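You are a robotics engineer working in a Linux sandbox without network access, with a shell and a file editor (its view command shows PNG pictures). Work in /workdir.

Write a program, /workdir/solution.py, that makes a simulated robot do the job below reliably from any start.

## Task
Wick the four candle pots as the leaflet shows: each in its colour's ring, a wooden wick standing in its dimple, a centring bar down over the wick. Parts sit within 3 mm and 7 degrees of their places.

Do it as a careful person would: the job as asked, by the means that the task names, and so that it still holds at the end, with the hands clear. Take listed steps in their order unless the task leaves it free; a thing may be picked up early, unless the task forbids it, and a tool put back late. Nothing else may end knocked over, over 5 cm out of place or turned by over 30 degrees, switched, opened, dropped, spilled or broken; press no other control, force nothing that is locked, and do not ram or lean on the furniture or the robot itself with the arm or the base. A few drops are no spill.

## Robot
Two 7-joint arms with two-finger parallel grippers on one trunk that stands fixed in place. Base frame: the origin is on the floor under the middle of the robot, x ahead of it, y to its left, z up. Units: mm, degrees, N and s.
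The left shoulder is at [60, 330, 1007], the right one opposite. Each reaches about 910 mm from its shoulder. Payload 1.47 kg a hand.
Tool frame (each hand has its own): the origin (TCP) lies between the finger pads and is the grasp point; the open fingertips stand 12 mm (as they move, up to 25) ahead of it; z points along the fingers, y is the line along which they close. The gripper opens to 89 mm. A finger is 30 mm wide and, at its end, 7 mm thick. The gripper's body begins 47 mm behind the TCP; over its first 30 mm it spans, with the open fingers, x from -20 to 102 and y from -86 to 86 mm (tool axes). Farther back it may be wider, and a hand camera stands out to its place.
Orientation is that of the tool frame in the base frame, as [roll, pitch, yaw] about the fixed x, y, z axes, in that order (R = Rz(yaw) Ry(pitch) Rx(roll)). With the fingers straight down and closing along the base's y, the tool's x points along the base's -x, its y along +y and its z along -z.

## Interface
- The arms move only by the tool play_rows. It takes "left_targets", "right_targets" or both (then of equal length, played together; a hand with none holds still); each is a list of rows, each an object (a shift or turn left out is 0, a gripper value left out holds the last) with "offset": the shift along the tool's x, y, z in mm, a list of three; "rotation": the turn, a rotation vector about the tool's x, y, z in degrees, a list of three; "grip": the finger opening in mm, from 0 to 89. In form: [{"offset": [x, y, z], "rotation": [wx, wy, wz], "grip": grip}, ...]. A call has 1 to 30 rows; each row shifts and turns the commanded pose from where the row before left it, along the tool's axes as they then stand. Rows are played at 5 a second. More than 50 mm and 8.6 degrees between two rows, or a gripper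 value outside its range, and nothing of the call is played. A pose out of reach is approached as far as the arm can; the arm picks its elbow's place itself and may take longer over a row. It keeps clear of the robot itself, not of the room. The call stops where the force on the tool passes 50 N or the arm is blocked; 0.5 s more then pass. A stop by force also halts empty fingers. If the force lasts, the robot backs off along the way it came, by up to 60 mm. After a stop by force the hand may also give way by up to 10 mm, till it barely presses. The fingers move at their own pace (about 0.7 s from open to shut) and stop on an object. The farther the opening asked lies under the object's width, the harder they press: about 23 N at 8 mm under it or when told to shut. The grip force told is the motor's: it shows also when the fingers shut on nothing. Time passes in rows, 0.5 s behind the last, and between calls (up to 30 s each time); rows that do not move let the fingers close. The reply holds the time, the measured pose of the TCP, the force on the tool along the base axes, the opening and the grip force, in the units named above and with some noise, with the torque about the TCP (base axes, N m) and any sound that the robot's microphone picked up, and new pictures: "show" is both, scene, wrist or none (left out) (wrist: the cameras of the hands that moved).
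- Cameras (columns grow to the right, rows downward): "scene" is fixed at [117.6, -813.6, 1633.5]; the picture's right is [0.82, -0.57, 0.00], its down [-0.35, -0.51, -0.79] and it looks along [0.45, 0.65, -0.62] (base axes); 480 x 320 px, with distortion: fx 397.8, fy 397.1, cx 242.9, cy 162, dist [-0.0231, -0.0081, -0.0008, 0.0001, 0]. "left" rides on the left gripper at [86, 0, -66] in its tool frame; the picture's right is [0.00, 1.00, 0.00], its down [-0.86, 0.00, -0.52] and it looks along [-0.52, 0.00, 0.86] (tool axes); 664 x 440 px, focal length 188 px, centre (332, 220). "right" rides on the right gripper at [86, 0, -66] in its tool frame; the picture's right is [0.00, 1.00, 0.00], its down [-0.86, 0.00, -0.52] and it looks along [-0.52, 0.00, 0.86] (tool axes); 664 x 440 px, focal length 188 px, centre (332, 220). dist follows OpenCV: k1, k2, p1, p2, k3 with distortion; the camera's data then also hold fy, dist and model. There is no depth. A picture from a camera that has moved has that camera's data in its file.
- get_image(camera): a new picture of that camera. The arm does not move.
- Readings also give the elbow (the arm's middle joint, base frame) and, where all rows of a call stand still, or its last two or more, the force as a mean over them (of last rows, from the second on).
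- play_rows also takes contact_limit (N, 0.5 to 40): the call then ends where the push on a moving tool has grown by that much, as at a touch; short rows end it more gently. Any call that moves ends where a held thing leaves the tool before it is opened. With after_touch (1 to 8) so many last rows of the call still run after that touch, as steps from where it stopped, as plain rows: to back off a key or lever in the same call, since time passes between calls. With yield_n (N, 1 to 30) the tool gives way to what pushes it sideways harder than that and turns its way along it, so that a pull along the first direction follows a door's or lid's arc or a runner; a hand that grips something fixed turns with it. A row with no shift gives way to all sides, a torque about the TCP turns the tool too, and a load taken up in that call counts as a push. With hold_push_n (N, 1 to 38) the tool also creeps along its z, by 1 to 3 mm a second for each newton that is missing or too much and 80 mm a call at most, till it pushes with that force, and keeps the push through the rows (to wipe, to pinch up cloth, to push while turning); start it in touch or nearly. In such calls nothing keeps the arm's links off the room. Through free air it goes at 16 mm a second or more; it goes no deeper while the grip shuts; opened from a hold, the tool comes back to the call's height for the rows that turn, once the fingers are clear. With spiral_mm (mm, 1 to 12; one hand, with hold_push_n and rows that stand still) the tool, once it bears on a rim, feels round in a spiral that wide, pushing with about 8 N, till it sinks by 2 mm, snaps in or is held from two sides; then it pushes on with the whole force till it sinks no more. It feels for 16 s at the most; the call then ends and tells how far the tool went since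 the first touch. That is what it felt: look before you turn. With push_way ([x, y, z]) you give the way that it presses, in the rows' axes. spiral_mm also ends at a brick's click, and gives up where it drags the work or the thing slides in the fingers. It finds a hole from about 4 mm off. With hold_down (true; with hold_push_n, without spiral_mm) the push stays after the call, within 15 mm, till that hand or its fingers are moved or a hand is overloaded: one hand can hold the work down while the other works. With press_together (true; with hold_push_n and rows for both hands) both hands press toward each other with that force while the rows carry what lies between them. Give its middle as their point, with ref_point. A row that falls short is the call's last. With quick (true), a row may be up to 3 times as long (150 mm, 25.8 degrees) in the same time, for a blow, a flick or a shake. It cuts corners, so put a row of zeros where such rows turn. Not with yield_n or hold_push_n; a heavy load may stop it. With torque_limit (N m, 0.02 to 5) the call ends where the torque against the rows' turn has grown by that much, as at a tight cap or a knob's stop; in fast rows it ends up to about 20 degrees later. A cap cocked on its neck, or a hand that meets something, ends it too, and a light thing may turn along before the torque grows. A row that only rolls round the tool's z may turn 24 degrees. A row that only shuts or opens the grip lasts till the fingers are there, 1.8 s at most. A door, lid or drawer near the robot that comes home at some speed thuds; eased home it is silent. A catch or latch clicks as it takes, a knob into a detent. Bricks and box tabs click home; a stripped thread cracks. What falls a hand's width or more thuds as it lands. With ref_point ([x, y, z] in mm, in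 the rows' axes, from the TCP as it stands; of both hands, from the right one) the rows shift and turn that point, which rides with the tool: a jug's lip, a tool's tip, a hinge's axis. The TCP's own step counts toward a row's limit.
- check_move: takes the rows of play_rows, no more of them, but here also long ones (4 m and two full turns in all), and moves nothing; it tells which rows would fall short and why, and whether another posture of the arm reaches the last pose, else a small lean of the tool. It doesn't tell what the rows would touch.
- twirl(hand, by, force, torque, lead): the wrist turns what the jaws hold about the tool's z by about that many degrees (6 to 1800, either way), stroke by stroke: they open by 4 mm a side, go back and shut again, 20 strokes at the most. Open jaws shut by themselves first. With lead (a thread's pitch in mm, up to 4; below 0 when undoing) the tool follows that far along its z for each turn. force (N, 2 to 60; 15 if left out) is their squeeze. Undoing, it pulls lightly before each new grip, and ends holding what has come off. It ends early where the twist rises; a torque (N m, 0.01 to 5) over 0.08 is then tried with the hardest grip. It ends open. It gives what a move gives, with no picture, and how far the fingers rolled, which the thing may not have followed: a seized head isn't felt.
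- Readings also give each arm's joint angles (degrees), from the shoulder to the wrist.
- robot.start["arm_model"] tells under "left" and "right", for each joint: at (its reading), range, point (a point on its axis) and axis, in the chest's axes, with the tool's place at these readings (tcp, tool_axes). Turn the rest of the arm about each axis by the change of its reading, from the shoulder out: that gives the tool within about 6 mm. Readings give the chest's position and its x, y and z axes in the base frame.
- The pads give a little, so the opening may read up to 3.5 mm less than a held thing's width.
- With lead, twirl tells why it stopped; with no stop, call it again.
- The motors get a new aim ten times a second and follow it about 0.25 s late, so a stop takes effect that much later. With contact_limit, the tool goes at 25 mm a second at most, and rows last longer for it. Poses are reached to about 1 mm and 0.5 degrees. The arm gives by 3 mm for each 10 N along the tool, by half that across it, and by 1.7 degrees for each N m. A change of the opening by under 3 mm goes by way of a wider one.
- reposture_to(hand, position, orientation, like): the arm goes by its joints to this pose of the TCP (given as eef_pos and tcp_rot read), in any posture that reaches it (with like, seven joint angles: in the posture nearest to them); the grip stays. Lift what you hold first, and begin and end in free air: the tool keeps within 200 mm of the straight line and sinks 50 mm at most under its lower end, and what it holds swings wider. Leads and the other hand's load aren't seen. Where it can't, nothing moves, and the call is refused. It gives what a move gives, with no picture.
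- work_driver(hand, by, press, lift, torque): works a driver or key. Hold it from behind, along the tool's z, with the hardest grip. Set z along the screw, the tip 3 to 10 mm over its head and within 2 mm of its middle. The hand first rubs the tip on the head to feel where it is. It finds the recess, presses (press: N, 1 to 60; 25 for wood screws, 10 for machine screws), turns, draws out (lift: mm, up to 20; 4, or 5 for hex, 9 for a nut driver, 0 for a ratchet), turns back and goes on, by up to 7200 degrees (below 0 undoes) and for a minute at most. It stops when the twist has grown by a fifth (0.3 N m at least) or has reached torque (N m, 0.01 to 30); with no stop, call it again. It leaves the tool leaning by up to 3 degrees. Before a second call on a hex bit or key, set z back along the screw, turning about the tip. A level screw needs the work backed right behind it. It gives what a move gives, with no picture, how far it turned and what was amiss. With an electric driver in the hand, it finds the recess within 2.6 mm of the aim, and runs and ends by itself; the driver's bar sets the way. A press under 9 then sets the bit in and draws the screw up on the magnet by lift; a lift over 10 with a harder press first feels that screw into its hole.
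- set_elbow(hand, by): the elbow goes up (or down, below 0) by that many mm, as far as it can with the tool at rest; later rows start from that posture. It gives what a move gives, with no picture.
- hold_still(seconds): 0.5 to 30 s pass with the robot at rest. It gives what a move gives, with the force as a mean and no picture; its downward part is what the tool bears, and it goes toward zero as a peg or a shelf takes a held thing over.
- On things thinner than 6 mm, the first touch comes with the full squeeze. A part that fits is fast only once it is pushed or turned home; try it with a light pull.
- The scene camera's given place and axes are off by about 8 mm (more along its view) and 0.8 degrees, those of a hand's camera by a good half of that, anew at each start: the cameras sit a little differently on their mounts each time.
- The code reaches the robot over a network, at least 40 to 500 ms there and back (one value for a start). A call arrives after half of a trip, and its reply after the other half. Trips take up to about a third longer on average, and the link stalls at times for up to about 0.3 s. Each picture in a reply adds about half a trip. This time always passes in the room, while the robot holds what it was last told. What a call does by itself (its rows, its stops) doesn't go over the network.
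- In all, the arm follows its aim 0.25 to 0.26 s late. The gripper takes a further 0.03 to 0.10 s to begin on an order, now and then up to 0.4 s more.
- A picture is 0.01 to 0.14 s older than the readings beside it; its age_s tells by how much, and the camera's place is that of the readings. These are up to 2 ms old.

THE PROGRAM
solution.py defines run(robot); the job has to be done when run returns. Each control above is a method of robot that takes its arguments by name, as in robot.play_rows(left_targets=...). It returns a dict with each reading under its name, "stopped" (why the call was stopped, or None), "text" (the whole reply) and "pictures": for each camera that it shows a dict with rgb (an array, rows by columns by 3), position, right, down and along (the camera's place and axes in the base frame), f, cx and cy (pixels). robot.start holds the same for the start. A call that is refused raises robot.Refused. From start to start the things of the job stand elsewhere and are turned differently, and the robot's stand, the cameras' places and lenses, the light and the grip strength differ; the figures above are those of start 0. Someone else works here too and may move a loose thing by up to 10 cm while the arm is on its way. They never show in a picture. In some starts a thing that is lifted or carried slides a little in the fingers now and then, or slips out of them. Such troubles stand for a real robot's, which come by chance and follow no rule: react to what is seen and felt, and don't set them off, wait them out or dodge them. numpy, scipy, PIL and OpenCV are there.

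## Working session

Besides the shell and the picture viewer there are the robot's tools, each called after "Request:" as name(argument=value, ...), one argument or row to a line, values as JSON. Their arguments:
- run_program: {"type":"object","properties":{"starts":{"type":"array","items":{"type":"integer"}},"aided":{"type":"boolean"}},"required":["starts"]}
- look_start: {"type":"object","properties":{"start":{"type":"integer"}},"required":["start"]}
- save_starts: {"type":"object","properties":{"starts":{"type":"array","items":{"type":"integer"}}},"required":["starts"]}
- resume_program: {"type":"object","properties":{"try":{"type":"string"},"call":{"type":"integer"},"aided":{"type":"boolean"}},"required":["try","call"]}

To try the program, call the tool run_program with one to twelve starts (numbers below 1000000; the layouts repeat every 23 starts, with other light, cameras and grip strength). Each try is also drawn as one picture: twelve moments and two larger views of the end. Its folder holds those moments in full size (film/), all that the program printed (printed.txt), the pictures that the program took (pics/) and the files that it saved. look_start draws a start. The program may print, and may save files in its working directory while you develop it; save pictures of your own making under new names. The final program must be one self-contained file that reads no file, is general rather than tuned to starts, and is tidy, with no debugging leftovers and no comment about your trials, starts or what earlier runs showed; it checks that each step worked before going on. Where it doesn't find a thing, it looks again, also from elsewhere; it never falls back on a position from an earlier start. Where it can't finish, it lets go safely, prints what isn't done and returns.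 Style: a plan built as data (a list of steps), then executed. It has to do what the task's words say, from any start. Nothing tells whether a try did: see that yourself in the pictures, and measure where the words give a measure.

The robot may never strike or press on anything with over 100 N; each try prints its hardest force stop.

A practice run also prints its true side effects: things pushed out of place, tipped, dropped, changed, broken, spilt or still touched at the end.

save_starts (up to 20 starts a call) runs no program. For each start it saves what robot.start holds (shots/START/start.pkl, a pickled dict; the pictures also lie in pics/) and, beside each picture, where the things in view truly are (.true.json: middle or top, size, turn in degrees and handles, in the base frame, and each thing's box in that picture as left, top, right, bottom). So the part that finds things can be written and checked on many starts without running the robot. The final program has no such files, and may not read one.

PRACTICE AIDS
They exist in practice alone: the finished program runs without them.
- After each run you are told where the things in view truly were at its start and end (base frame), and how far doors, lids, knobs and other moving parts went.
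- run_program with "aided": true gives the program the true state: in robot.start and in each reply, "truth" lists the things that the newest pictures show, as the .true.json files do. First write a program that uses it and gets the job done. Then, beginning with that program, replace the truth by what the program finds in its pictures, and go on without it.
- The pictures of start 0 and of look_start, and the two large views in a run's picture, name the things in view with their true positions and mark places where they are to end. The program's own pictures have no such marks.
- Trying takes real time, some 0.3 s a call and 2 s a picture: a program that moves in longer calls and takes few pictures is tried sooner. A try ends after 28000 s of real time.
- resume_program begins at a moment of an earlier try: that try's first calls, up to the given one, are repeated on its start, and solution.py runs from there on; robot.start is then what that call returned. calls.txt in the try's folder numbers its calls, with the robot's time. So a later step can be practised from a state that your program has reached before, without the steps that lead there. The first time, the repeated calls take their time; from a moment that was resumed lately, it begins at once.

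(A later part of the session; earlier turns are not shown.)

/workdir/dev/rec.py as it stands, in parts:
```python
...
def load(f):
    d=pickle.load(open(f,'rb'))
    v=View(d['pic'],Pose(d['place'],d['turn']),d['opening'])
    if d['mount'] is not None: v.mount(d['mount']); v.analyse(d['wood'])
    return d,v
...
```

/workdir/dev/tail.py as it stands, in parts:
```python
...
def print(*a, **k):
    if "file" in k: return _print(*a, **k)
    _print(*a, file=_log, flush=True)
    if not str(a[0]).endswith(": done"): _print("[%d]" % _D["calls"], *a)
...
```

Request:
run_program(
  starts=[18,5,20,21,22,17],
  aided=true,
)

```text
start 18: the program crashed; ended at 1806 s after 1001 calls; force stops 0; side effects: none; picture: runs/012_start18/film.png
truly, at the start (base frame, mm): pouring rack middle [670.0, -128.0, 920.0], turned -86.0 degrees; pink candle pot middle [729.0, -368.0, 935.0], turned -82.0 degrees; wooden wick middle [520.0, -76.0, 946.0], turned -114.0 degrees; centring bar middle [541.0, 35.0, 917.0], turned 8.0 degrees; yellow candle pot middle [588.0, -473.0, 935.0], turned -85.0 degrees; wooden wick middle [522.0, -153.0, 946.0], turned -119.0 degrees; centring bar middle [548.0, 161.0, 917.0], turned 26.0 degrees; green candle pot middle [690.0, -501.0, 935.0], turned -109.0 degrees; wooden wick middle [571.0, -124.0, 946.0], turned -64.0 degrees; centring bar middle [617.0, 89.0, 917.0], turned 11.0 degrees; blue candle pot middle [636.0, -364.0, 935.0], turned -77.0 degrees; wooden wick middle [544.0, -273.0, 946.0], turned -88.0 degrees; centring bar middle [669.0, 153.0, 917.0], turned 2.0 degrees
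truly, at the end (base frame, mm): pouring rack middle [670.0, -128.0, 920.0], turned -86.0 degrees; pink candle pot middle [667.0, -7.0, 947.0], turned -80.0 degrees; wooden wick middle [672.0, -87.0, 963.0], turned -153.0 degrees; centring bar middle [684.0, -248.0, 974.0], turned 95.0 degrees; yellow candle pot middle [673.0, -87.0, 947.0], turned -93.0 degrees; wooden wick middle [678.0, -168.0, 963.0], turned -66.0 degrees; centring bar middle [584.0, -217.0, 920.0], turned -177.0 degrees; green candle pot middle [678.0, -167.0, 947.0], turned -102.0 degrees; wooden wick middle [667.0, -7.0, 963.0], turned -62.0 degrees; centring bar middle [668.0, -7.0, 974.0], turned 94.0 degrees; blue candle pot middle [684.0, -247.0, 947.0], turned -56.0 degrees; wooden wick middle [684.0, -248.0, 963.0], turned -89.0 degrees; centring bar middle [673.0, -88.0, 974.0], turned 95.0 degrees; candle wick middle [887.0, -216.0, 973.0], turned 30.0 degrees; candle wick middle [902.0, -198.0, 973.0], turned -10.0 degrees; candle wick middle [903.0, -230.0, 973.0], turned -90.0 degrees
truly, parts that move: top wax counter drawer slides from 0 (shut) to 475 (open) mm: 0 at the start, 0 to 0 on the way, 0 at the end
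s
[969]   there is no way to take the bar as it lies
[980]   there is no way to take the bar as it lies
[991]   there is no way to take the bar as it lies
Traceback (most recent call last):
  File "solution.py", line 1163, in run
    if all([job.do(*step) for step in PLAN]):
            ~~~~~~^^^^^^^
  File "solution.py", line 1153, in do
    done = self.attempt(getattr(self, action), *arguments)
  File "solution.py", line 1147, in attempt
    return action(*arguments) is not False
           ~~~~~~^^^^^^^^^^^^
  File "solution.py", line 1105, in seat
    if self.arm.part or not self.attempt(self.handle, kind, colour):
                            ~~~~~~~~~~~~^^^^^^^^^^^^^^^^^^^^^^^^^^^
  File "solution.py", line 1147, in attempt
    return action(*arguments) is not False
           ~~~~~~^^^^^^^^^^^^
  File "solution.py", line 1118, in handle
    self.find(lost)
    ~~~~~~~~~^^^^^^
  File "solution.py", line 816, in find
    self.tell_ends(part)
    ~~~~~~~~~~~~~~^^^^^^
  File "solution.py", line 821, in tell_ends
    views = self.views_from([hand_pose(*(centre + way * axis - 20 * X), 15 * self.arm.sign, 30) for way in (140, -140)])
  File "solution.py", line 752, in views_from
    arm.travel(arm.within_reach(pose.at_height(max(height, pose.place[2]))), height, None if arm.part else 89)
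    ~~~~~~~~~~^^^^^^^^^^^^^^^^^^^^^^^^^^^^^^^^^^^^^^^^^^^^^^^^^^^^^^^^^^^^^^^^^^^^^^^^^^^^^^^^^^^^^^^^^^^^^^^^
  File "solution.py", line 682, in travel
    self.move(hand, grip)
    ~~~~~~~~~^^^^^^^^^^^^
  File "solution.py", line 649, in move
    self.play(rows[k:k + 30], **({"contact_limit": guard} if guard else {}))
    ~~~~~~~~~^^^^^^^^^^^^^^^^^^^^^^^^^^^^^^^^^^^^^^^^^^^^^^^^^^^^^^^^^^^^^^^
  File "solution.py", line 1258, in _pl
    _play(self, rows, **o)
    ~~~~~^^^^^^^^^^^^^^^^^
  File "solution.py", line 627, in play
    self.read(self.robot.play_rows(**{f"{self.side}_targets": rows}, **options))
    ~~~~~~~~~^^^^^^^^^^^^^^^^^^^^^^^^^^^^^^^^^^^^^^^^^^^^^^^^^^^^^^^^^^^^^^^^^^^
  File "solution.py", line 1192, in _r
    if _D["calls"] > _D.get("max", 700) and not _D.get("cap"): _D["cap"] = 1; raise RuntimeError("call cap")
                                                                              ^^^^^^^^^^^^^^^^^^^^^^^^^^^^^^
RuntimeError: call cap

start 5: the program crashed; ended at 2156 s after 1001 calls; force stops 0; side effects: wood wick on the floor; picture: runs/012_start5/film.png
truly, at the start (base frame, mm): pouring rack middle [710.0, -152.0, 920.0], turned -78.0 degrees; pink candle pot middle [765.0, -381.0, 935.0], turned -96.0 degrees; wooden wick middle [530.0, -31.0, 946.0], turned -117.0 degrees; centring bar middle [554.0, 49.0, 917.0], turned -21.0 degrees; yellow candle pot middle [626.0, -476.0, 935.0], turned -81.0 degrees; wooden wick middle [596.0, -45.0, 946.0], turned -114.0 degrees; centring bar middle [542.0, 150.0, 917.0], turned -6.0 degrees; green candle pot middle [734.0, -486.0, 935.0], turned -60.0 degrees; wooden wick middle [525.0, -150.0, 946.0], turned -58.0 degrees; centring bar middle [678.0, 67.0, 917.0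], turned -10.0 degrees; blue candle pot middle [538.0, -409.0, 935.0], turned -73.0 degrees; wooden wick middle [595.0, -131.0, 946.0], turned -72.0 degrees; centring bar middle [654.0, 141.0, 917.0], turned 16.0 degrees
truly, at the end (base frame, mm): pouring rack middle [710.0, -152.0, 920.0], turned -78.0 degrees; pink candle pot middle [689.0, -33.0, 947.0], turned -93.0 degrees; wooden wick middle [739.0, -268.0, 963.0], turned -166.0 degrees; centring bar middle [722.0, -189.0, 974.0], turned 102.0 degrees; yellow candle pot middle [707.0, -112.0, 947.0], turned -61.0 degrees; wooden wick middle [383.0, -163.0, 8.0], turned -156.0 degrees; centring bar middle [542.0, 150.0, 917.0], turned -6.0 degrees; green candle pot middle [723.0, -189.0, 947.0], turned -22.0 degrees; wooden wick middle [722.0, -189.0, 963.0], turned -59.0 degrees; centring bar middle [689.0, -33.0, 974.0], turned 102.0 degrees; blue candle pot middle [739.0, -268.0, 947.0], turned -42.0 degrees; wooden wick middle [689.0, -33.0, 963.0], turned -69.0 degrees; centring bar middle [739.0, -267.0, 974.0], turned -78.0 degrees; candle wick middle [887.0, -215.0, 973.0], turned 30.0 degrees; candle wick middle [902.0, -198.0, 973.0], turned -10.0 degrees; candle wick middle [903.0, -230.0, 973.0], turned -90.0 degrees
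truly, parts that move: top wax counter drawer slides from 0 (shut) to 475 (open) mm: 0 at the start, 0 to 0 on the way, 0 at the end
 to be seen
[802]   there is no way to take the wick as it lies
[833]   the wick is nowhere to be seen
[864]   the wick is nowhere to be seen
[895]   the wick is nowhere to be seen
[908]   the wick is not where it was
[950] seat bar yellow: not done
[964] slid bar 4mm 4deg
Traceback (most recent call last):
  File "solution.py", line 1163, in run
    if all([job.do(*step) for step in PLAN]):
            ~~~~~~^^^^^^^
  File "solution.py", line 1153, in do
    done = self.attempt(getattr(self, action), *arguments)
  File "solution.py", line 1147, in attempt
    return action(*arguments) is not False
           ~~~~~~^^^^^^^^^^^^
  File "solution.py", line 1141, in inspect
    self.review(colour)
    ~~~~~~~~~~~^^^^^^^^
  File "solution.py", line 1090, in review
    views = self.views_round(self.rack.pose @ ring_place(colour), [(-65, -40), (-45, 40)])
  File "solution.py", line 769, in views_round
    return self.views_from([hand_pose(x, y, 0, heading, 30).shifted(rot(UP * heading) @ [a, b, 0]) for a, b in offsets])
           ~~~~~~~~~~~~~~~^^^^^^^^^^^^^^^^^^^^^^^^^^^^^^^^^^^^^^^^^^^^^^^^^^^^^^^^^^^^^^^^^^^^^^^^^^^^^^^^^^^^^^^^^^^^^^
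  File "solution.py", line 752, in views_from
    arm.travel(arm.within_reach(pose.at_height(max(height, pose.place[2]))), height, None if arm.part else 89)
    ~~~~~~~~~~^^^^^^^^^^^^^^^^^^^^^^^^^^^^^^^^^^^^^^^^^^^^^^^^^^^^^^^^^^^^^^^^^^^^^^^^^^^^^^^^^^^^^^^^^^^^^^^^
  File "solution.py", line 682, in travel
    self.move(hand, grip)
    ~~~~~~~~~^^^^^^^^^^^^
  File "solution.py", line 649, in move
    self.play(rows[k:k + 30], **({"contact_limit": guard} if guard else {}))
    ~~~~~~~~~^^^^^^^^^^^^^^^^^^^^^^^^^^^^^^^^^^^^^^^^^^^^^^^^^^^^^^^^^^^^^^^
  File "solution.py", line 1258, in _pl
    _play(self, rows, **o)
    ~~~~~^^^^^^^^^^^^^^^^^
  File "solution.py", line 627, in play
    self.read(self.robot.play_rows(**{f"{self.side}_targets": rows}, **options))
    ~~~~~~~~~^^^^^^^^^^^^^^^^^^^^^^^^^^^^^^^^^^^^^^^^^^^^^^^^^^^^^^^^^^^^^^^^^^^
  File "solution.py", line 1192, in _r
    if _D["calls"] > _D.get("max", 700) and not _D.get("cap"): _D["cap"] = 1; raise RuntimeError("call cap")
                                                                              ^^^^^^^^^^^^^^^^^^^^^^^^^^^^^^
RuntimeError: call cap

start 20: the program crashed; ended at 2693 s after 1001 calls; force stops 0; side effects: none; picture: runs/012_start20/film.png
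truly, at the start (base frame, mm): pouring rack middle [701.0, -179.0, 920.0], turned -84.0 degrees; pink candle pot middle [722.0, -396.0, 935.0], turned -99.0 degrees; wooden wick middle [558.0, 8.0, 946.0], turned -113.0 degrees; centring bar middle [661.0, 25.0, 917.0], turned 0.0 degrees; yellow candle pot middle [528.0, -374.0, 935.0], turned -88.0 degrees; wooden wick middle [516.0, -106.0, 946.0], turned -81.0 degrees; centring bar middle [573.0, 183.0, 917.0], turned -2.0 degrees; green candle pot middle [576.0, -483.0, 935.0], turned -54.0 degrees; wooden wick middle [560.0, -56.0, 946.0], turned -101.0 degrees; centring bar middle [561.0, 88.0, 917.0], turned -11.0 degrees; blue candle pot middle [603.0, -399.0, 935.0], turned -90.0 degrees; wooden wick middle [583.0, -149.0, 946.0], turned -114.0 degrees; centring bar middle [666.0, 73.0, 917.0], turned -7.0 degrees
truly, at the end (base frame, mm): pouring rack middle [701.0, -179.0, 920.0], turned -84.0 degrees; pink candle pot middle [693.0, -59.0, 947.0], turned -97.0 degrees; wooden wick middle [720.0, -298.0, 963.0], turned -116.0 degrees; centring bar middle [693.0, -59.0, 974.0], turned 96.0 degrees; yellow candle pot middle [702.0, -139.0, 947.0], turned -70.0 degrees; wooden wick middle [710.0, -217.0, 963.0], turned -82.0 degrees; centring bar middle [573.0, 183.0, 917.0], turned -2.0 degrees; green candle pot middle [710.0, -218.0, 947.0], turned -34.0 degrees; wooden wick middle [693.0, -60.0, 963.0], turned -98.0 degrees; centring bar middle [561.0, 88.0, 917.0], turned -13.0 degrees; blue candle pot middle [720.0, -298.0, 947.0], turned -70.0 degrees; wooden wick middle [702.0, -139.0, 963.0], turned -112.0 degrees; centring bar middle [629.0, 102.0, 920.0], turned -102.0 degrees; candle wick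 middle [887.0, -216.0, 973.0], turned 30.0 degrees; candle wick middle [902.0, -198.0, 973.0], turned -10.0 degrees; wick tin middle [903.0, -214.0, 940.0], turned -90.0 degrees
truly, parts that move: top wax counter drawer slides from 0 (shut) to 475 (open) mm: 0 at the start, 0 to 0 on the way, 0 at the end
line 203, in _run_module_as_main
  File "<frozen runpy>", line 88, in _run_code
  File "solution.py", line 1163, in run
    if all([job.do(*step) for step in PLAN]):
            ~~~~~~^^^^^^^
  File "solution.py", line 1153, in do
    done = self.attempt(getattr(self, action), *arguments)
  File "solution.py", line 1147, in attempt
    return action(*arguments) is not False
           ~~~~~~^^^^^^^^^^^^
  File "solution.py", line 1105, in seat
    if self.arm.part or not self.attempt(self.handle, kind, colour):
                            ~~~~~~~~~~~~^^^^^^^^^^^^^^^^^^^^^^^^^^^
  File "solution.py", line 1147, in attempt
    return action(*arguments) is not False
           ~~~~~~^^^^^^^^^^^^
  File "solution.py", line 1118, in handle
    self.find(lost)
    ~~~~~~~~~^^^^^^
  File "solution.py", line 807, in find
    views, area = self.views_round(middle, offsets), (middle[:2] - 140, middle[:2] + 140)
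                  ~~~~~~~~~~~~~~~~^^^^^^^^^^^^^^^^^
  File "solution.py", line 769, in views_round
    return self.views_from([hand_pose(x, y, 0, heading, 30).shifted(rot(UP * heading) @ [a, b, 0]) for a, b in offsets])
           ~~~~~~~~~~~~~~~^^^^^^^^^^^^^^^^^^^^^^^^^^^^^^^^^^^^^^^^^^^^^^^^^^^^^^^^^^^^^^^^^^^^^^^^^^^^^^^^^^^^^^^^^^^^^^
  File "solution.py", line 752, in views_from
    arm.travel(arm.within_reach(pose.at_height(max(height, pose.place[2]))), height, None if arm.part else 89)
    ~~~~~~~~~~^^^^^^^^^^^^^^^^^^^^^^^^^^^^^^^^^^^^^^^^^^^^^^^^^^^^^^^^^^^^^^^^^^^^^^^^^^^^^^^^^^^^^^^^^^^^^^^^
  File "solution.py", line 682, in travel
    self.move(hand, grip)
    ~~~~~~~~~^^^^^^^^^^^^
  File "solution.py", line 649, in move
    self.play(rows[k:k + 30], **({"contact_limit": guard} if guard else {}))
    ~~~~~~~~~^^^^^^^^^^^^^^^^^^^^^^^^^^^^^^^^^^^^^^^^^^^^^^^^^^^^^^^^^^^^^^^
  File "solution.py", line 1258, in _pl
    _play(self, rows, **o)
    ~~~~~^^^^^^^^^^^^^^^^^
  File "solution.py", line 627, in play
    self.read(self.robot.play_rows(**{f"{self.side}_targets": rows}, **options))
    ~~~~~~~~~^^^^^^^^^^^^^^^^^^^^^^^^^^^^^^^^^^^^^^^^^^^^^^^^^^^^^^^^^^^^^^^^^^^
  File "solution.py", line 1192, in _r
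    if _D["calls"] > _D.get("max", 700) and not _D.get("cap"): _D["cap"] = 1; raise RuntimeError("call cap")
                                                                              ^^^^^^^^^^^^^^^^^^^^^^^^^^^^^^
RuntimeError: call cap

start 21: the program crashed; ended at 2147 s after 1001 calls; force stops 0; side effects: none; picture: runs/012_start21/film.png
truly, at the start (base frame, mm): pouring rack middle [700.0, -158.0, 920.0], turned -111.0 degrees; pink candle pot middle [684.0, -379.0, 935.0], turned -88.0 degrees; wooden wick middle [559.0, 13.0, 946.0], turned -67.0 degrees; centring bar middle [564.0, 85.0, 917.0], turned 11.0 degrees; yellow candle pot middle [574.0, -481.0, 935.0], turned -82.0 degrees; wooden wick middle [519.0, -190.0, 946.0], turned -92.0 degrees; centring bar middle [650.0, 190.0, 917.0], turned -6.0 degrees; green candle pot middle [722.0, -537.0, 935.0], turned -62.0 degrees; wooden wick middle [546.0, -102.0, 946.0], turned -96.0 degrees; centring bar middle [689.0, 88.0, 917.0], turned 2.0 degrees; blue candle pot middle [570.0, -384.0, 935.0], turned -61.0 degrees; wooden wick middle [565.0, -262.0, 946.0], turned -90.0 degrees; centring bar middle [617.0, 143.0, 917.0], turned 8.0 degrees
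truly, at the end (base frame, mm): pouring rack middle [700.0, -158.0, 920.0], turned -111.0 degrees; pink candle pot middle [746.0, -47.0, 947.0], turned -88.0 degrees; wooden wick middle [746.0, -48.0, 963.0], turned -64.0 degrees; centring bar middle [564.0, 85.0, 917.0], turned 11.0 degrees; yellow candle pot middle [719.0, -122.0, 947.0], turned -70.0 degrees; wooden wick middle [662.0, -272.0, 963.0], turned -93.0 degrees; centring bar middle [650.0, 190.0, 917.0], turned -6.0 degrees; green candle pot middle [690.0, -196.0, 947.0], turned -36.0 degrees; wooden wick middle [719.0, -121.0, 963.0], turned 93.0 degrees; centring bar middle [724.0, 24.0, 917.0], turned -21.0 degrees; blue candle pot middle [663.0, -271.0, 947.0], turned -54.0 degrees; wooden wick middle [690.0, -197.0, 963.0], turned -90.0 degrees; centring bar middle [617.0, 143.0, 917.0], turned 8.0 degrees; soy wax slab middle [803.0, 256.0, 964.0], turned -93.0 degrees; soy wax slab middle [803.0, 256.0, 928.0], turned -82.0 degrees; top wax counter drawer middle [731.0, 224.0, 779.0], slid to 0.0 (shut 0.0, open 475.0)
truly, parts that move: top wax counter drawer slides from 0 (shut) to 475 (open) mm: 0 at the start, 0 to 0 on the way, 0 at the end; left wax counter cupboard door turns from 0 (shut) to 94 (open) degrees: 0 at the start, 0 to 0 on the way, 0 at the end
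o take the bar as it lies
[980]   there is no way to take the bar as it lies
[987]   there is no way to take the bar as it lies
[994]   there is no way to take the bar as it lies
Traceback (most recent call last):
  File "solution.py", line 1163, in run
    if all([job.do(*step) for step in PLAN]):
            ~~~~~~^^^^^^^
  File "solution.py", line 1153, in do
    done = self.attempt(getattr(self, action), *arguments)
  File "solution.py", line 1147, in attempt
    return action(*arguments) is not False
           ~~~~~~^^^^^^^^^^^^
  File "solution.py", line 1105, in seat
    if self.arm.part or not self.attempt(self.handle, kind, colour):
                            ~~~~~~~~~~~~^^^^^^^^^^^^^^^^^^^^^^^^^^^
  File "solution.py", line 1147, in attempt
    return action(*arguments) is not False
           ~~~~~~^^^^^^^^^^^^
  File "solution.py", line 1118, in handle
    self.find(lost)
    ~~~~~~~~~^^^^^^
  File "solution.py", line 807, in find
    views, area = self.views_round(middle, offsets), (middle[:2] - 140, middle[:2] + 140)
                  ~~~~~~~~~~~~~~~~^^^^^^^^^^^^^^^^^
  File "solution.py", line 769, in views_round
    return self.views_from([hand_pose(x, y, 0, heading, 30).shifted(rot(UP * heading) @ [a, b, 0]) for a, b in offsets])
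           ~~~~~~~~~~~~~~~^^^^^^^^^^^^^^^^^^^^^^^^^^^^^^^^^^^^^^^^^^^^^^^^^^^^^^^^^^^^^^^^^^^^^^^^^^^^^^^^^^^^^^^^^^^^^^
  File "solution.py", line 753, in views_from
    views.append(arm.look())
                 ~~~~~~~~^^
  File "solution.py", line 1197, in _lk
    v = _look(self)
  File "solution.py", line 669, in look
    self.play([{"offset": [0, 0, 0]}] * 2, show="wrist")
    ~~~~~~~~~^^^^^^^^^^^^^^^^^^^^^^^^^^^^^^^^^^^^^^^^^^^
  File "solution.py", line 1258, in _pl
    _play(self, rows, **o)
    ~~~~~^^^^^^^^^^^^^^^^^
  File "solution.py", line 627, in play
    self.read(self.robot.play_rows(**{f"{self.side}_targets": rows}, **options))
    ~~~~~~~~~^^^^^^^^^^^^^^^^^^^^^^^^^^^^^^^^^^^^^^^^^^^^^^^^^^^^^^^^^^^^^^^^^^^
  File "solution.py", line 1192, in _r
    if _D["calls"] > _D.get("max", 700) and not _D.get("cap"): _D["cap"] = 1; raise RuntimeError("call cap")
                                                                              ^^^^^^^^^^^^^^^^^^^^^^^^^^^^^^
RuntimeError: call cap

start 22: the program ran to its end; ended at 1302 s after 664 calls; force stops 0; side effects: none; picture: runs/012_start22/film.png
truly, at the start (base frame, mm): pouring rack middle [713.0, -167.0, 920.0], turned -98.0 degrees; pink candle pot middle [753.0, -400.0, 935.0], turned -95.0 degrees; wooden wick middle [521.0, -59.0, 946.0], turned -77.0 degrees; centring bar middle [582.0, 20.0, 917.0], turned 9.0 degrees; yellow candle pot middle [615.0, -519.0, 935.0], turned -81.0 degrees; wooden wick middle [592.0, -36.0, 946.0], turned -118.0 degrees; centring bar middle [551.0, 161.0, 917.0], turned -9.0 degrees; green candle pot middle [707.0, -505.0, 935.0], turned -75.0 degrees; wooden wick middle [590.0, -151.0, 946.0], turned -84.0 degrees; centring bar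 middle [566.0, 97.0, 917.0], turned 6.0 degrees; blue candle pot middle [599.0, -284.0, 935.0], turned -92.0 degrees; wooden wick middle [549.0, -225.0, 946.0], turned -94.0 degrees; centring bar middle [684.0, 79.0, 917.0], turned -7.0 degrees
truly, at the end (base frame, mm): pouring rack middle [713.0, -167.0, 920.0], turned -98.0 degrees; pink candle pot middle [735.0, -50.0, 947.0], turned -41.0 degrees; wooden wick middle [735.0, -50.0, 963.0], turned -76.0 degrees; centring bar middle [725.0, -128.0, 974.0], turned 82.0 degrees; yellow candle pot middle [724.0, -128.0, 947.0], turned -81.0 degrees; wooden wick middle [701.0, -287.0, 963.0], turned -120.0 degrees; centring bar middle [734.0, -50.0, 974.0], turned 82.0 degrees; green candle pot middle [712.0, -207.0, 947.0], turned -66.0 degrees; wooden wick middle [724.0, -128.0, 963.0], turned -93.0 degrees; centring bar middle [701.0, -288.0, 974.0], turned 82.0 degrees; blue candle pot middle [701.0, -288.0, 947.0], turned -83.0 degrees; wooden wick middle [712.0, -207.0, 963.0], turned -94.0 degrees; centring bar middle [712.0, -207.0, 974.0], turned 82.0 degrees
truly, parts that move: top wax counter drawer slides from 0 (shut) to 475 (open) mm: 0 at the start, 0 to 0 on the way, 0 at the end
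[32] DROP pink pot carry 0.43
[33]   the pink pot slipped out of the fingers
[72]   there is no way to take the pink pot as it lies
[108]   there is no way to take the pink pot as it lies
[143]   there is no way to take the pink pot as it lies
[179] relay pink pot right tilt 90
[182] unwound [-106.7, 21.1, 134.3, 90.2, -19.8, 95.0, 24.8] [9.8, -12.2, 0.6]
[185]   the pink pot is not where it was
[189]   the right arm fell short: out of reach
[192]   the right arm fell short: out of reach
[195]   the right arm fell short: out of reach
[197] seat pot pink: not done
[238] DROP green pot carry 0.67
[239]   the green pot slipped out of the fingers
[303] seat wick pink: not done
[312] DROP wick lift 0.94
[313]   the wick slipped out of the fingers
[401] seat bar pink: not done
[439]   the bar is not where it was
[489] DROP bar lift 0.97
[490]   the bar slipped out of the fingers
[542] inspect: not done
[664] All four pots are wicked.

start 17: the program crashed; ended at 1951 s after 1001 calls; force stops 0; side effects: none; picture: runs/012_start17/film.png
truly, at the start (base frame, mm): pouring rack middle [694.0, -171.0, 920.0], turned -104.0 degrees; pink candle pot middle [736.0, -389.0, 935.0], turned -91.0 degrees; wooden wick middle [526.0, -49.0, 946.0], turned -82.0 degrees; centring bar middle [542.0, 75.0, 917.0], turned 7.0 degrees; yellow candle pot middle [605.0, -472.0, 935.0], turned -89.0 degrees; wooden wick middle [571.0, -42.0, 946.0], turned -70.0 degrees; centring bar middle [548.0, 122.0, 917.0], turned -4.0 degrees; green candle pot middle [705.0, -473.0, 935.0], turned -86.0 degrees; wooden wick middle [560.0, -108.0, 946.0], turned -78.0 degrees; centring bar middle [738.0, 73.0, 917.0], turned -29.0 degrees; blue candle pot middle [533.0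, -376.0, 935.0], turned -99.0 degrees; wooden wick middle [555.0, -274.0, 946.0], turned -124.0 degrees; centring bar middle [635.0, 74.0, 917.0], turned -14.0 degrees
truly, at the end (base frame, mm): pouring rack middle [694.0, -171.0, 920.0], turned -104.0 degrees; pink candle pot middle [727.0, -55.0, 947.0], turned -94.0 degrees; wooden wick middle [526.0, -49.0, 946.0], turned -82.0 degrees; centring bar middle [542.0, 75.0, 917.0], turned 7.0 degrees; yellow candle pot middle [709.0, -133.0, 947.0], turned -80.0 degrees; wooden wick middle [727.0, -55.0, 963.0], turned -70.0 degrees; centring bar middle [548.0, 122.0, 917.0], turned -4.0 degrees; green candle pot middle [688.0, -211.0, 947.0], turned -82.0 degrees; wooden wick middle [687.0, -211.0, 963.0], turned -118.0 degrees; centring bar middle [728.0, -55.0, 974.0], turned -104.0 degrees; blue candle pot middle [669.0, -289.0, 947.0], turned -89.0 degrees; wooden wick middle [554.0, -305.0, 918.0], turned -60.0 degrees; centring bar middle [630.0, -96.0, 920.0], turned 99.0 degrees; wick tin middle [903.0, -214.0, 940.0], turned -90.0 degrees; decoration mould middle [843.0, -524.0, 921.0], turned -78.0 degrees
truly, parts that move: top wax counter drawer slides from 0 (shut) to 475 (open) mm: 0 at the start, 0 to 0 on the way, 0 at the end; left wax counter cupboard door turns from 0 (shut) to 94 (open) degrees: 0 at the start, 0 to 0 on the way, 0 at the end
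  there is no way to take the bar as it lies
[952]   there is no way to take the bar as it lies
[963]   there is no way to take the bar as it lies
[980] relay bar right tilt 83
[983]   the bar is not where it was
[985] seat bar green: not done
[986] seat bar blue: not done
Traceback (most recent call last):
  File "solution.py", line 1163, in run
    if all([job.do(*step) for step in PLAN]):
            ~~~~~~^^^^^^^
  File "solution.py", line 1153, in do
    done = self.attempt(getattr(self, action), *arguments)
  File "solution.py", line 1147, in attempt
    return action(*arguments) is not False
           ~~~~~~^^^^^^^^^^^^
  File "solution.py", line 1141, in inspect
    self.review(colour)
    ~~~~~~~~~~~^^^^^^^^
  File "solution.py", line 1090, in review
    views = self.views_round(self.rack.pose @ ring_place(colour), [(-65, -40), (-45, 40)])
  File "solution.py", line 769, in views_round
    return self.views_from([hand_pose(x, y, 0, heading, 30).shifted(rot(UP * heading) @ [a, b, 0]) for a, b in offsets])
           ~~~~~~~~~~~~~~~^^^^^^^^^^^^^^^^^^^^^^^^^^^^^^^^^^^^^^^^^^^^^^^^^^^^^^^^^^^^^^^^^^^^^^^^^^^^^^^^^^^^^^^^^^^^^^
  File "solution.py", line 752, in views_from
    arm.travel(arm.within_reach(pose.at_height(max(height, pose.place[2]))), height, None if arm.part else 89)
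    ~~~~~~~~~~^^^^^^^^^^^^^^^^^^^^^^^^^^^^^^^^^^^^^^^^^^^^^^^^^^^^^^^^^^^^^^^^^^^^^^^^^^^^^^^^^^^^^^^^^^^^^^^^
  File "solution.py", line 682, in travel
    self.move(hand, grip)
    ~~~~~~~~~^^^^^^^^^^^^
  File "solution.py", line 649, in move
    self.play(rows[k:k + 30], **({"contact_limit": guard} if guard else {}))
    ~~~~~~~~~^^^^^^^^^^^^^^^^^^^^^^^^^^^^^^^^^^^^^^^^^^^^^^^^^^^^^^^^^^^^^^^
  File "solution.py", line 1258, in _pl
    _play(self, rows, **o)
    ~~~~~^^^^^^^^^^^^^^^^^
  File "solution.py", line 627, in play
    self.read(self.robot.play_rows(**{f"{self.side}_targets": rows}, **options))
    ~~~~~~~~~^^^^^^^^^^^^^^^^^^^^^^^^^^^^^^^^^^^^^^^^^^^^^^^^^^^^^^^^^^^^^^^^^^^
  File "solution.py", line 1192, in _r
    if _D["calls"] > _D.get("max", 700) and not _D.get("cap"): _D["cap"] = 1; raise RuntimeError("call cap")
                                                                              ^^^^^^^^^^^^^^^^^^^^^^^^^^^^^^
RuntimeError: call cap
```

```bash
cd /workdir; cat > dev/p.py <<'E'
import sys,re,glob
for run in sys.argv[1:]:
  for f in sorted(glob.glob(f'/workdir/runs/{run}*/printed.txt')):
    out=[];last=None;n=0
    for l in open(f):
        m=re.match(r'\[(\d+)\]\s+(.*)',l)
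        if not m: continue
        t=m[2].replace('there is no way to take the','NOWAY').replace(' as it lies','').replace(' is not where it was',' GONE').replace(' slipped out of the fingers',' out').replace('the right arm fell short: out of reach','SHORT').replace(' is nowhere to be seen',' UNSEEN').replace('the ','')[:60]
        if t.endswith(' out') and last and last.startswith('DROP'): continue
        if t==last: n+=1; continue
        if n: out[-1]+=f' x{n+1}'
        n=0;last=t; out.append(f'{m[1]} {t}')
    print(f.split('/')[-2],'|','; '.join(out)[:900])
E
python dev/p.py 012
```

```text
012_start17 | 66 DROP pink pot carry 0.34; 114 DROP yellow pot carry 0.79; 164 slid green pot 13mm 3deg; 166 green pot slid in fingers as it was lifted; 187 green pot out; 295 DROP wick carry 0.28; 308 NOWAY wick x2; 326 relay wick right tilt 89; 338 slid wick 1mm 6deg; 361 slid wick 14mm 1deg; 363 wick slid in fingers as it was lifted; 367 SHORT x3; 375 seat wick yellow: not done; 388 DROP wick carry 0.16; 401 relay wick right tilt 96; 411 slid wick 5mm 15deg; 413 wick slid in fingers as it was lifted; 425 relay wick right tilt 96; 440 slid wick 2mm 9deg; 474 relay wick right tilt 96 x9; 758 seat wick blue: not done; 758 relay bar right tilt 0; 790 unwound [136.7, 17.6, -139.0, 89.8, 11.9, 93.5, -1.0] [10.1,; 801 DROP bar carry 0.62; 820 relay bar right tilt 90; 872 seat bar yellow: not done; 883 DROP bar carry 0.45; 896 NOWAY bar x2; 918 relay bar right tilt 97; 928 slid bar 11mm 16deg; 930 bar slid
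012_start18 | 56 DROP yellow pot carry 0.80; 105 DROP green pot carry 0.01; 204 DROP wick carry 0.96; 213 NOWAY wick x7; 323 seat wick yellow: not done; 333 DROP wick lift 0.59; 342 NOWAY wick x6; 408 relay wick left tilt 3; 428 wick has shifted; 432 seat wick green: not done; 434 left arm fell short: out of reach x7; 484 NOWAY wick x3; 537 seat bar yellow: not done; 538 seat bar green: not done; 585 inspect: not done; 595 NOWAY wick; 626 relay wick right tilt 1; 678 wick did not come to bear at its place x3; 716 NOWAY wick; 741 wick did not come to bear at its place; 746 slid wick 5mm 12deg; 748 slid wick 4mm 1deg; 752 wick did not come to bear at its place x2; 791 slid wick 4mm 3deg; 820 NOWAY wick; 831 relay wick right tilt 96; 833 wick GONE; 876 DROP bar lift 0.89; 898 slid bar 3mm 3deg; 923 DROP bar carry 0.89; 936 NOWAY bar
012_start20 | 33 DROP pink pot carry 0.93; 79 DROP yellow pot carry 0.07; 178 DROP wick lift 0.32; 181 slid wick 12mm 0deg; 183 wick slid in fingers as it was lifted; 277 DROP wick lift 0.02; 280 slid wick 10mm 0deg; 282 wick slid in fingers as it was lifted; 290 NOWAY wick; 371 DROP bar carry 0.45; 404 bar UNSEEN x7; 594 seat bar yellow: not done; 624 bar UNSEEN x8; 843 seat bar green: not done; 873 bar UNSEEN
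012_start21 | 60 DROP yellow pot carry 0.76; 107 DROP green pot carry 0.48; 151 blue pot GONE; 196 DROP wick lift 0.74; 241 DROP wick carry 0.68; 254 relay wick right tilt 96; 265 slid wick 6mm 3deg; 267 wick slid in fingers as it was lifted; 279 relay wick right tilt 96; 291 slid wick 7mm 4deg; 293 wick slid in fingers as it was lifted; 301 NOWAY wick; 312 relay wick right tilt 96; 321 slid wick 5mm 3deg; 323 wick slid in fingers as it was lifted; 331 NOWAY wick; 335 unwound [93.6, -30.7, -53.8, 88.7, -31.7, 100.2, 33.5] [9.7,; 345 relay wick right tilt 96; 356 slid wick 9mm 9deg; 358 wick slid in fingers as it was lifted; 370 relay wick right tilt 96; 380 slid wick 5mm 3deg; 382 wick slid in fingers as it was lifted; 386 seat wick yellow: not done; 392 NOWAY wick; 453 relay wick right tilt 96; 456 unwound [126.4, 21.4, -133.0, 90.0, 16.8, 94.2, -4.4] [9.8, ; 469 SHORT x2; 486 bar out; 507 DROP bar c
012_start22 | 32 DROP pink pot carry 0.43; 72 NOWAY pink pot x3; 179 relay pink pot right tilt 90; 182 unwound [-106.7, 21.1, 134.3, 90.2, -19.8, 95.0, 24.8] [9.8,; 185 pink pot GONE; 189 SHORT x3; 197 seat pot pink: not done; 238 DROP green pot carry 0.67; 303 seat wick pink: not done; 312 DROP wick lift 0.94; 401 seat bar pink: not done; 439 bar GONE; 489 DROP bar lift 0.97; 542 inspect: not done; 664 All four pots are wicked.
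012_start5 | 29 DROP pink pot lift 0.94; 31 slid pink pot 14mm 5deg; 33 pink pot slid in fingers as it was lifted; 103 DROP green pot lift 0.09; 106 slid green pot 10mm 0deg; 108 green pot slid in fingers as it was lifted; 126 slid green pot 13mm 4deg; 128 green pot slid in fingers as it was lifted; 201 DROP wick carry 0.23; 214 NOWAY wick x9; 319 seat wick yellow: not done; 329 DROP wick lift 0.16; 332 slid wick 9mm 0deg; 334 wick slid in fingers as it was lifted; 374 NOWAY wick x8; 446 seat wick blue: not done; 456 NOWAY wick; 469 DROP bar carry 0.47; 509 seat bar yellow: not done; 520 DROP bar carry 0.12; 529 relay bar right tilt 0; 592 seat bar blue: not done; 609 inspect: not done; 615 NOWAY wick; 630 wick GONE; 638 NOWAY wick; 648 wick GONE x3; 700 wick UNSEEN x2; 733 seat wick yellow: not done; 763 wick UNSEEN; 765 unwound [175.4, -47.4, -121.4, 69.8, -61.7, 45.8, 34.8] [10.; 795 wick UNSEEN; 
```

```bash
cd /workdir; L(){ awk -v a="#$2 " -v b="#$3 " 'index($0,a){p=1} p{print} index($0,b){exit}' runs/$1/log.txt | sed -e 's/ J \[.*//' -e 's/ F \[[^]]*\]//' -e 's/  */ /g' | cut -c1-170; }; declare -f L > dev/L.sh; L 012_start17 183 187; echo; L 012_start21 481 486; echo; L 012_start5 123 126; echo; L 012_start21 258 267; echo; L 012_start17 474 500 | grep -v "fit identify" | head -40
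```

```text
 #183 r t390.5 [ 700.1 -474.3 956.1] h10 l25 w67.7 st512 
 fit measure green 1 [ 704.9 -472.9 910. ] d [ 0.2 -0.1 0. ] [0. 0. 0.] e0.52 c1.00
 #184 r t392.2 [ 700.1 -474.4 956.2] h10 l25 w54.9 st512 
 #185 r t393.5 [ 700.1 -473.7 975.8] h10 l25 w54.9 st518 heldErr [ 0.2 -0.1 0.4] tilt 0 
 #186 r t394.7 [ 700.1 -473.8 975.4] h10 l25 w54.9 st517 heldErr [ 0.2 -0. 0.8] tilt 0 
 fit check_hold green 1 [ 704.9 -472.9 929.3] d [-0. -0. 0.1] [ 0. -0.3 -0. ] e0.59 c0.96
 #187 r t396.7 [ 698.5 -473.5 1010.6] h10 l25 w46.3 st529 heldErr [-15.1 6.7 -54.5] tilt 0 

 #481 r t801.6 [687.5 88.3 940.6] h2 l30 w31.5 st594 
 #482 r t802.7 [687.4 88.4 940.8] h2 l30 w31.5 st594 
 fit measure bar 1 [689.6 88.5 910. ] d [ 0.5 -0.2 0. ] [0. 0. 0.3] e0.40 c0.70
 #483 r t804.1 [687.4 88.4 940.7] h2 l30 w19.9 st594 
 #484 r t805.2 [687.1 88.1 960.3] h3 l30 w19.9 st599 heldErr [ 0.3 -0.1 0.4] tilt 0 
 #485 r t806.2 [687.2 87.9 961. ] h3 l30 w19.9 st599 heldErr [ 1.2 0.1 -0.3] tilt 0 
 fit check_hold bar 1 [689.5 88.3 929.7] d [ 0.7 0.4 -0.6] [ 0. -0. -0.] e0.52 c0.90
 #486 r t807.9 [ 687.2 87.9 1053.3] h3 l30 w11.0 st627 heldErr [ -0.6 -0.3 -112. ] tilt 2 

 #123 r t272.2 [ 729.8 -486.2 956.3] h10 l25 w67.9 st542 
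 fit measure green 1 [ 733.5 -486.4 910. ] d [0.1 0.2 0. ] [0. 0. 0.] e0.54 c0.98
 #124 r t274.1 [ 729.3 -487.3 956.3] h10 l25 w56.1 st542 
 #125 r t275.6 [ 728.4 -487.5 977.7] h10 l25 w55.8 st548 heldErr [ 0.6 0.8 -21.4] tilt 0 
 #126 r t277.0 [ 728.3 -487.5 977.7] h10 l25 w55.8 st547 heldErr [ 0.7 0.8 -21.4] tilt 0 

 #258 r t428.3 [606.2 -95.5 972.6] h-21 l45 w25.8 st429 
 #259 r t429.1 [607.9 -97.9 972.8] h-21 l45 w25.8 st431 
 #260 r t429.9 [607.2 -96. 974. ] h-21 l45 w25.8 st430 
 #261 r t432.3 [608.7 -98. 940.2] h-21 l45 w25.8 st423 
 #262 r t433.3 [608.7 -97.9 940.6] h-21 l45 w25.8 st423 
 fit measure wick 1 [ 651.6 -112.7 922.1] d [ 0.2 -0. 0. ] [-0. 0. 0.6] e0.57 c1.00
 #263 r t434.9 [608.6 -97.9 940.6] h-21 l45 w8.8 st423 
 #264 r t436.0 [609.6 -97.4 960.9] h-21 l45 w8.8 st428 heldErr [ 0.6 -0.2 -0.5] tilt 94 
 #265 r t437.0 [609.5 -97.4 960.5] h-21 l45 w8.8 st428 heldErr [ 0.7 -0.2 -0.1] tilt 94 
 fit check_hold wick 1 [ 652.4 -114. 949.7] d [ 1. -0.5 5.9] [-0.9 -2.4 0. ] e0.52 c0.97
slid wick 6mm 3deg
 #266 r t439.2 [608. -97.3 940.9] h-21 l45 w8.8 st422 heldErr [-0.8 0.1 -6.5] tilt 96 
 #267 r t440.4 [608.2 -97.3 940. ] h-21 l45 w15.9 st422 

 #474 r t904.1 [ 553.2 -37. 1045.5] h15 l30 w88.9 st444 
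 fit tell_ends wick 2 [ 573.9 -142.7 922.1] d [ 0.1 -0.5 0. ] [ 0. -0. 0.2] e0.50 c0.98
 fit tell_ends wick 2 [ 575.5 -219.2 922.1] d [ 0.1 -5.4 0. ] [-0. -0. 1.7] e0.40 c0.95
 choose wick [ 573.9 -142.7 922.1] tilt 96 right h90 l45 w8 m2.7 -> [ 575. -180. 910.] None
 #475 r t908.5 [ 572.9 -199. 1045.2] h91 l45 w25.5 st487 
 #476 r t909.9 [ 574.8 -200. 986.5] h90 l45 w25.5 st468 
 #477 r t911.1 [ 574.7 -199.7 987. ] h90 l45 w25.5 st468 
 fit measure wick 1 [ 574. -142.3 922.1] d [0. 0.5 0. ] [-0. 0. -0.] e0.56 c1.00
 #478 r t912.4 [ 574.6 -189.4 972.6] h90 l45 w25.5 st463 
 #479 r t914.8 [ 575.5 -190.6 940. ] h90 l45 w25.5 st455 
 #480 r t916.0 [ 575.4 -190.6 939.9] h90 l45 w25.5 st455 
 fit measure wick 1 [ 574.5 -142.1 922.1] d [0.6 0.2 0. ] [-0. 0. 0.1] e0.54 c0.97
 #481 r t917.7 [ 575.4 -190.7 939.8] h90 l45 w8.9 st454 
 #482 r t918.9 [ 575.6 -190.5 960.6] h90 l45 w8.9 st460 heldErr [ 0.4 -0.1 -0. ] tilt 96 
 #483 r t920.1 [ 575.4 -190.3 960.5] h90 l45 w8.9 st459 heldErr [-0.4 0.7 -0.9] tilt 96 
 fit check_hold wick 1 [ 574.8 -141. 941.8] d [-0.3 0.7 1.5] [-3.7 -0. 0. ] e0.48 c0.98
 #484 r t921.5 [ 575.7 -190.6 987.5] h90 l45 w8.9 st467 heldErr [ 0.6 -0.8 -1.2] tilt 96 
 #485 r t924.9 [ 579.6 -159.5 988.1] h75 l-48 w8.9 st626 heldErr [ 0.1 -1.3 0.3] tilt 3 
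 #486 r t926.1 [ 579.4 -159.6 987.8] h75 l-48 w8.9 st626 heldErr [ 0.3 -1.2 0.6] tilt 3 
 fit check_hold wick 1 [ 573.8 -180.7 939.9] d [ 0.2 -0.7 0.5] [-0.1 0. 0. ] e0.44 c0.58
 #487 r t927.4 [ 581.6 -159. 972.9] h75 l-47 w8.9 st623 heldErr [-0.1 -1.3 0.3] tilt 4 
 #488 r t928.4 [ 581.4 -159.4 972.2] h75 l-47 w8.9 st623 heldErr [-0.9 -0.7 -0.2] tilt 3 
 #489 r t929.4 [ 579.5 -159.2 972.9] h75 l-47 w8.9 st622 heldErr [ 0. -0.9 0.1] tilt 3 
 #490 r t930.4 [ 580.5 -159.4 973.9] h75 l-47 w8.9 st623 heldErr [ 0.1 -0.9 0.3] tilt 4 
 #491 r t931.6 [ 580.8 -159. 968.4] h75 l-47 w8.9 st620 heldErr [-0.5 -1.2 -0.3] tilt 4 
 #492 r t932.7 [ 580.5 -159.7 969.6] h75 l-47 w8.9 st623 heldErr [ 0.1 -0.5 0.4] tilt 3 
 #493 r t933.6 [ 580.9 -158.9 968.3] h75 l-47 w8.9 st622 heldErr [-0.3 -0.4 -0.1] tilt 4 
 #494 r t935.5 [ 579.6 -158.8 958.6] h75 l-47 w8.9 st619 stopped in row 5 (right hand): touch; the commanded pose now lies on t heldErr [-0. -0.5 0.6] tilt 3 
 #495 r t936.9 [ 579.6 -158.9 958.6] h75 l-47 w15.5 st618 
 #496 r t937.9 [ 580.4 -158.6 970.4] h75 l-47 w15.5 st621 
 #497 r t938.9 [ 582.1 -158.4 988. ] h75 l-47 w15.5 st627 
 #498 r t940.1 [ 576.1 -159.7 1045.3] h75 l-47 w15.5 st641 
 #499 r t943.5 [ 522. -251.6 1045.3] h15 l30 w88.1 st353 
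 #500 r t944.8 [ 521.8 -251.5 1044.7] h15 l30 w88.1 st353 
```

```bash
cd /workdir; cat > dev/t.py <<'E'
import sys,glob,pickle
run,key,a,b=sys.argv[1],sys.argv[2],int(sys.argv[3]),int(sys.argv[4]); last=None
for f in sorted(glob.glob(f'/workdir/runs/{run}/v*.pkl')):
    n=int(f[-8:-4])
    if a<=n<=b:
        T=[t for t in pickle.load(open(f,'rb'))['truth'] if key in t['name'] and 'centre' in t and t['name']!='candle wick' and 'tin' not in t['name'].split() and (t['tilt']>2 or abs(t['centre'][2]-946)<3 or key!='wick' and t['centre'][2]!=974)]
        s=' '.join('%s t%s y%d'%([int(x) for x in t['centre']],t['tilt'],t['yaw']) for t in T)
        if s!=last: print(n,s)
        last=s
E
python dev/t.py 012_start17 wick 470 545; grep -h choose runs/012_start17/log.txt | sed -n 16,22p | cut -c1-120; . dev/L.sh;  L 012_start17 500 512 | cut -c1-120
```

```text
470 [526, -49, 946] t0 y-82 [575, -178, 918] t96 y152 [514, -302, 918] t96 y-39
483 [526, -49, 946] t0 y-82 [575, -177, 938] t96 y152 [514, -302, 918] t96 y-39
486 [526, -49, 946] t0 y-82 [574, -181, 976] t3 y-116 [514, -302, 918] t96 y-39
500 [526, -49, 946] t0 y-82 [575, -178, 946] t0 y-117 [514, -302, 918] t96 y-39
513 [526, -49, 946] t0 y-82 [514, -302, 918] t96 y-39
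  choose wick [ 573.9 -142.7  922.1] tilt 96 right h90 l45 w8 m2.7 -> [ 575. -180.  910.] None
  choose wick [ 574.1 -178.5  910. ] tilt 0 right h10 l15 w8 m7.5 -> [ 687.3 -210.8  927. ] green
  choose wick [ 542.8 -282.2  922.1] tilt 96 right h33 l45 w8 m3.5 -> [ 550. -305.  910.] None
  choose wick [ 586.6 -303.4  922.1] tilt 96 right h4 l45 w8 m3.8 -> [ 550. -305.  910.] None
  choose wick [ 587.4 -297.6  922.1] tilt 96 right h6 l45 w8 m3.8 -> [ 550. -305.  910.] None
  choose wick [ 587.  -301.5  922.1] tilt 96 right h5 l45 w8 m3.8 -> [ 550. -305.  910.] None
  choose wick [ 590.2 -301.2  922.1] tilt 96 right h5 l45 w8 m3.8 -> [ 550. -305.  910.] None
 #500 r t944.8 [ 521.8 -251.5 1044.7] h15 l30 w88.1 st353 
 #501 r t946.2 [ 545.1 -186.3 1044.3] h15 l30 w88.1 st382 
 #502 r t947.4 [ 544.8 -185.8 1043.8] h15 l30 w88.1 st382 
 #503 r t949.0 [ 491.5 -146.2 1046.9] h15 l30 w88.1 st354 
 #504 r t950.2 [ 491.8 -146.4 1046.8] h15 l30 w88.1 st354 
 fit identify wick 3 [ 573.9 -178.4 909.4] d [ 0. -0. -0.6] [ 0. 0.2 -0.3] e0.48 c1.00
 fit identify wick 3 [ 545. -282.4 921.6] d [0.1 0.5 0.8] [10.6 9.1 0.9] e0.49 c0.94
 fit identify wick 3 [ 482.4 -314.3 933.6] d [ 1.8 -0.5 -2. ] [ -8.5 19. -10. ] e0.35 c0.89
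 fit identify wick 3 [ 482.5 -314.2 932.1] d [-6.2 -5. -3.2] [-20. 13.1 -8.9] e0.34 c0.90
 fit identify wick 3 [526.4 -52.5 920. ] d [-0.5 4.3 -8. ] [ 1.5 -0.3 -3.2] e0.31 c1.00
 found wick [ 574.1 -178.5 910. ] tilt 0
 choose wick [ 574.1 -178.5 910. ] tilt 0 right h10 l15 w8 m7.5 -> [ 687.3 -210.8 927. ] green
 #505 r t961.5 [ 555.7 -181.5 1045.8] h10 l15 w26.3 st460 
 #506 r t962.5 [ 555.4 -183.2 1032. ] h10 l15 w26.3 st452 
 #507 r t963.8 [ 555.4 -183. 1031.9] h10 l15 w26.3 st452 
 fit measure wick 1 [ 574. -178.5 910. ] d [-0.1 0. 0. ] [0. 0. 0.] e0.48 c1.00
 #508 r t965.1 [ 565.1 -179.6 1021. ] h10 l15 w26.3 st454 
 #509 r t967.7 [ 564.4 -178.7 987.7] h10 l15 w26.3 st439 
 #510 r t968.9 [ 564.6 -178.6 988.2] h10 l15 w26.3 st439 
 fit measure wick 1 [ 574.2 -178.6 910. ] d [ 0.2 -0.1 0. ] [0. 0. 0.] e0.50 c1.00
 #511 r t970.8 [ 564.5 -178.6 988.1] h10 l15 w8.6 st439 
 #512 r t972.0 [ 565.2 -178.5 1008.4] h10 l15 w8.6 st450 heldErr [ 0.6 -0.2 -0.3] tilt 0 
```

```bash
cd /workdir; . dev/L.sh; python dev/t.py 012_start17 wick 575 640 | sed 's/\[526, -49, 946\] t0 y-82//'; n=$(awk '/#[0-9]+ /{split($1,a,"#");c=a[2]} /choose wick \[ 586.6/{print c; exit}' runs/012_start17/log.txt); L 012_start17 $((n+9)) $((n+26)) | cut -c1-130 | grep -v "fit id"; python dev/t.py 012_start18 wick 204 215;  python dev/t.py 012_start5 wick 201 214; python dev/t.py 012_start5 wick 360 374;python dev/t.py 012_start20 bar 371 380;  python dev/t.py 012_start21 bar 507 520; python dev/t.py 012_start22 pink 32 72; grep found runs/012_start22/log.txt | sed -n 14,18p
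```

```text
575  [516, -301, 938] t96 y-35
582  [552, -305, 918] t96 y-69
599  [553, -306, 937] t96 y-68
606  [553, -301, 918] t96 y-76
623  [554, -301, 939] t95 y-77
631  [552, -304, 918] t96 y-76
 #599 r t1137.7 [ 539.7 -307.1 959.6] h4 l45 w9.1 st263 heldErr [ 0.9 -0. -0.5] tilt 96 
 fit check_hold wick 1 [ 587.6 -303.8 943.4] d [-0.2 -0.1 1.3] [ 0.1 -0.9 -0. ] e0.51 c0.83
 #600 r t1139.4 [ 539.4 -307.8 982.1] h3 l45 w9.1 st269 heldErr [ 1.3 -0.1 -1.4] tilt 96 
 #601 r t1140.4 [ 540.8 -305.2 979.9] h4 l45 w9.1 st270 heldErr [ 0.9 0.2 -1.2] tilt 96 
 #602 r t1143.2 [ 540.2 -304.1 940.2] h4 l45 w9.1 st258 heldErr [ 1.5 0.1 -1.5] tilt 96 
 #603 r t1144.8 [ 540.3 -305. 940.2] h4 l45 w15.8 st258 
 #604 r t1146.2 [ 539.7 -305.3 1044.4] h4 l45 w15.8 st298 
 #605 r t1147.8 [ 496.5 -375. 1046.6] h15 l30 w88.5 st339 
 #606 r t1149.0 [ 496.5 -375.2 1046.1] h15 l30 w88.5 st339 
 #607 r t1150.5 [ 521.2 -310.2 1043.8] h15 l30 w88.5 st349 
 #608 r t1151.7 [ 521. -310. 1043.8] h15 l30 w88.5 st349 
 #609 r t1153.2 [ 465.6 -270.2 1043.7] h15 l30 w88.5 st308 
 #610 r t1154.4 [ 466.2 -269.9 1043.1] h15 l30 w88.5 st308 
 found wick [ 588. -298.1 922.1] tilt 96
 #611 r t1158.9 [ 394.3 -310.5 1045.4] h15 l30 w88.5 st261 
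 #612 r t1160.1 [ 394.3 -310.5 1045.4] h15 l30 w88.5 st262 
 #613 r t1163.5 [ 671.2 -288.6 1047.2] h15 l30 w88.5 st477 
 #614 r t1165.4 [ 671.4 -288.8 1046.4] h15 l30 w88.5 st477 
 fit tell_ends wick 2 [ 587.4 -297.6 922.1] d [-0.6 -0.1 0. ] [-0. -0. 0.9] e0.50 c1.00
 fit tell_ends wick 2 [ 512.3 -304.9 922.1] d [-4.5 -0.7 0. ] [0. 0. 0.6] e0.40 c0.93
 choose wick [ 587.4 -297.6 922.1] tilt 96 right h6 l45 w8 m3.8 -> [ 550. -305. 910.] None
 #615 r t1168.0 [ 531.9 -303.7 1045.7] h6 l45 w26.7 st292 
 #616 r t1169.2 [ 530.4 -303.4 986.7] h6 l45 w26.7 st263 
209 [684, -93, 963] t36 y-128 [522, -153, 946] t0 y-119 [544, -273, 946] t0 y-88
206 [530, -31, 946] t0 y-117 [544, -60, 918] t96 y84 [525, -150, 946] t0 y-58 [595, -131, 946] t0 y-72
366 [530, -31, 946] t0 y-117 [544, -60, 918] t96 y84
376 [573, 183, 917] t0 y-2 [561, 88, 917] t0 y-13 [629, 102, 920] t90 y-102
512 [564, 85, 917] t0 y11 [650, 190, 917] t0 y-6 [724, 24, 917] t180 y-21 [617, 143, 917] t0 y8
38 [769, -220, 945] t34 y-118
     found pink pot [ 781.3 -198.4  937.8] tilt 90
     found pink pot [ 774.9 -197.8  937.8] tilt 90
     found pink pot [ 774.4 -197.6  937.8] tilt 90
     found pink pot [ 775.4 -197.7  937.8] tilt 90
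     found green pot [ 701.5 -286.2  921.2] tilt 1
```

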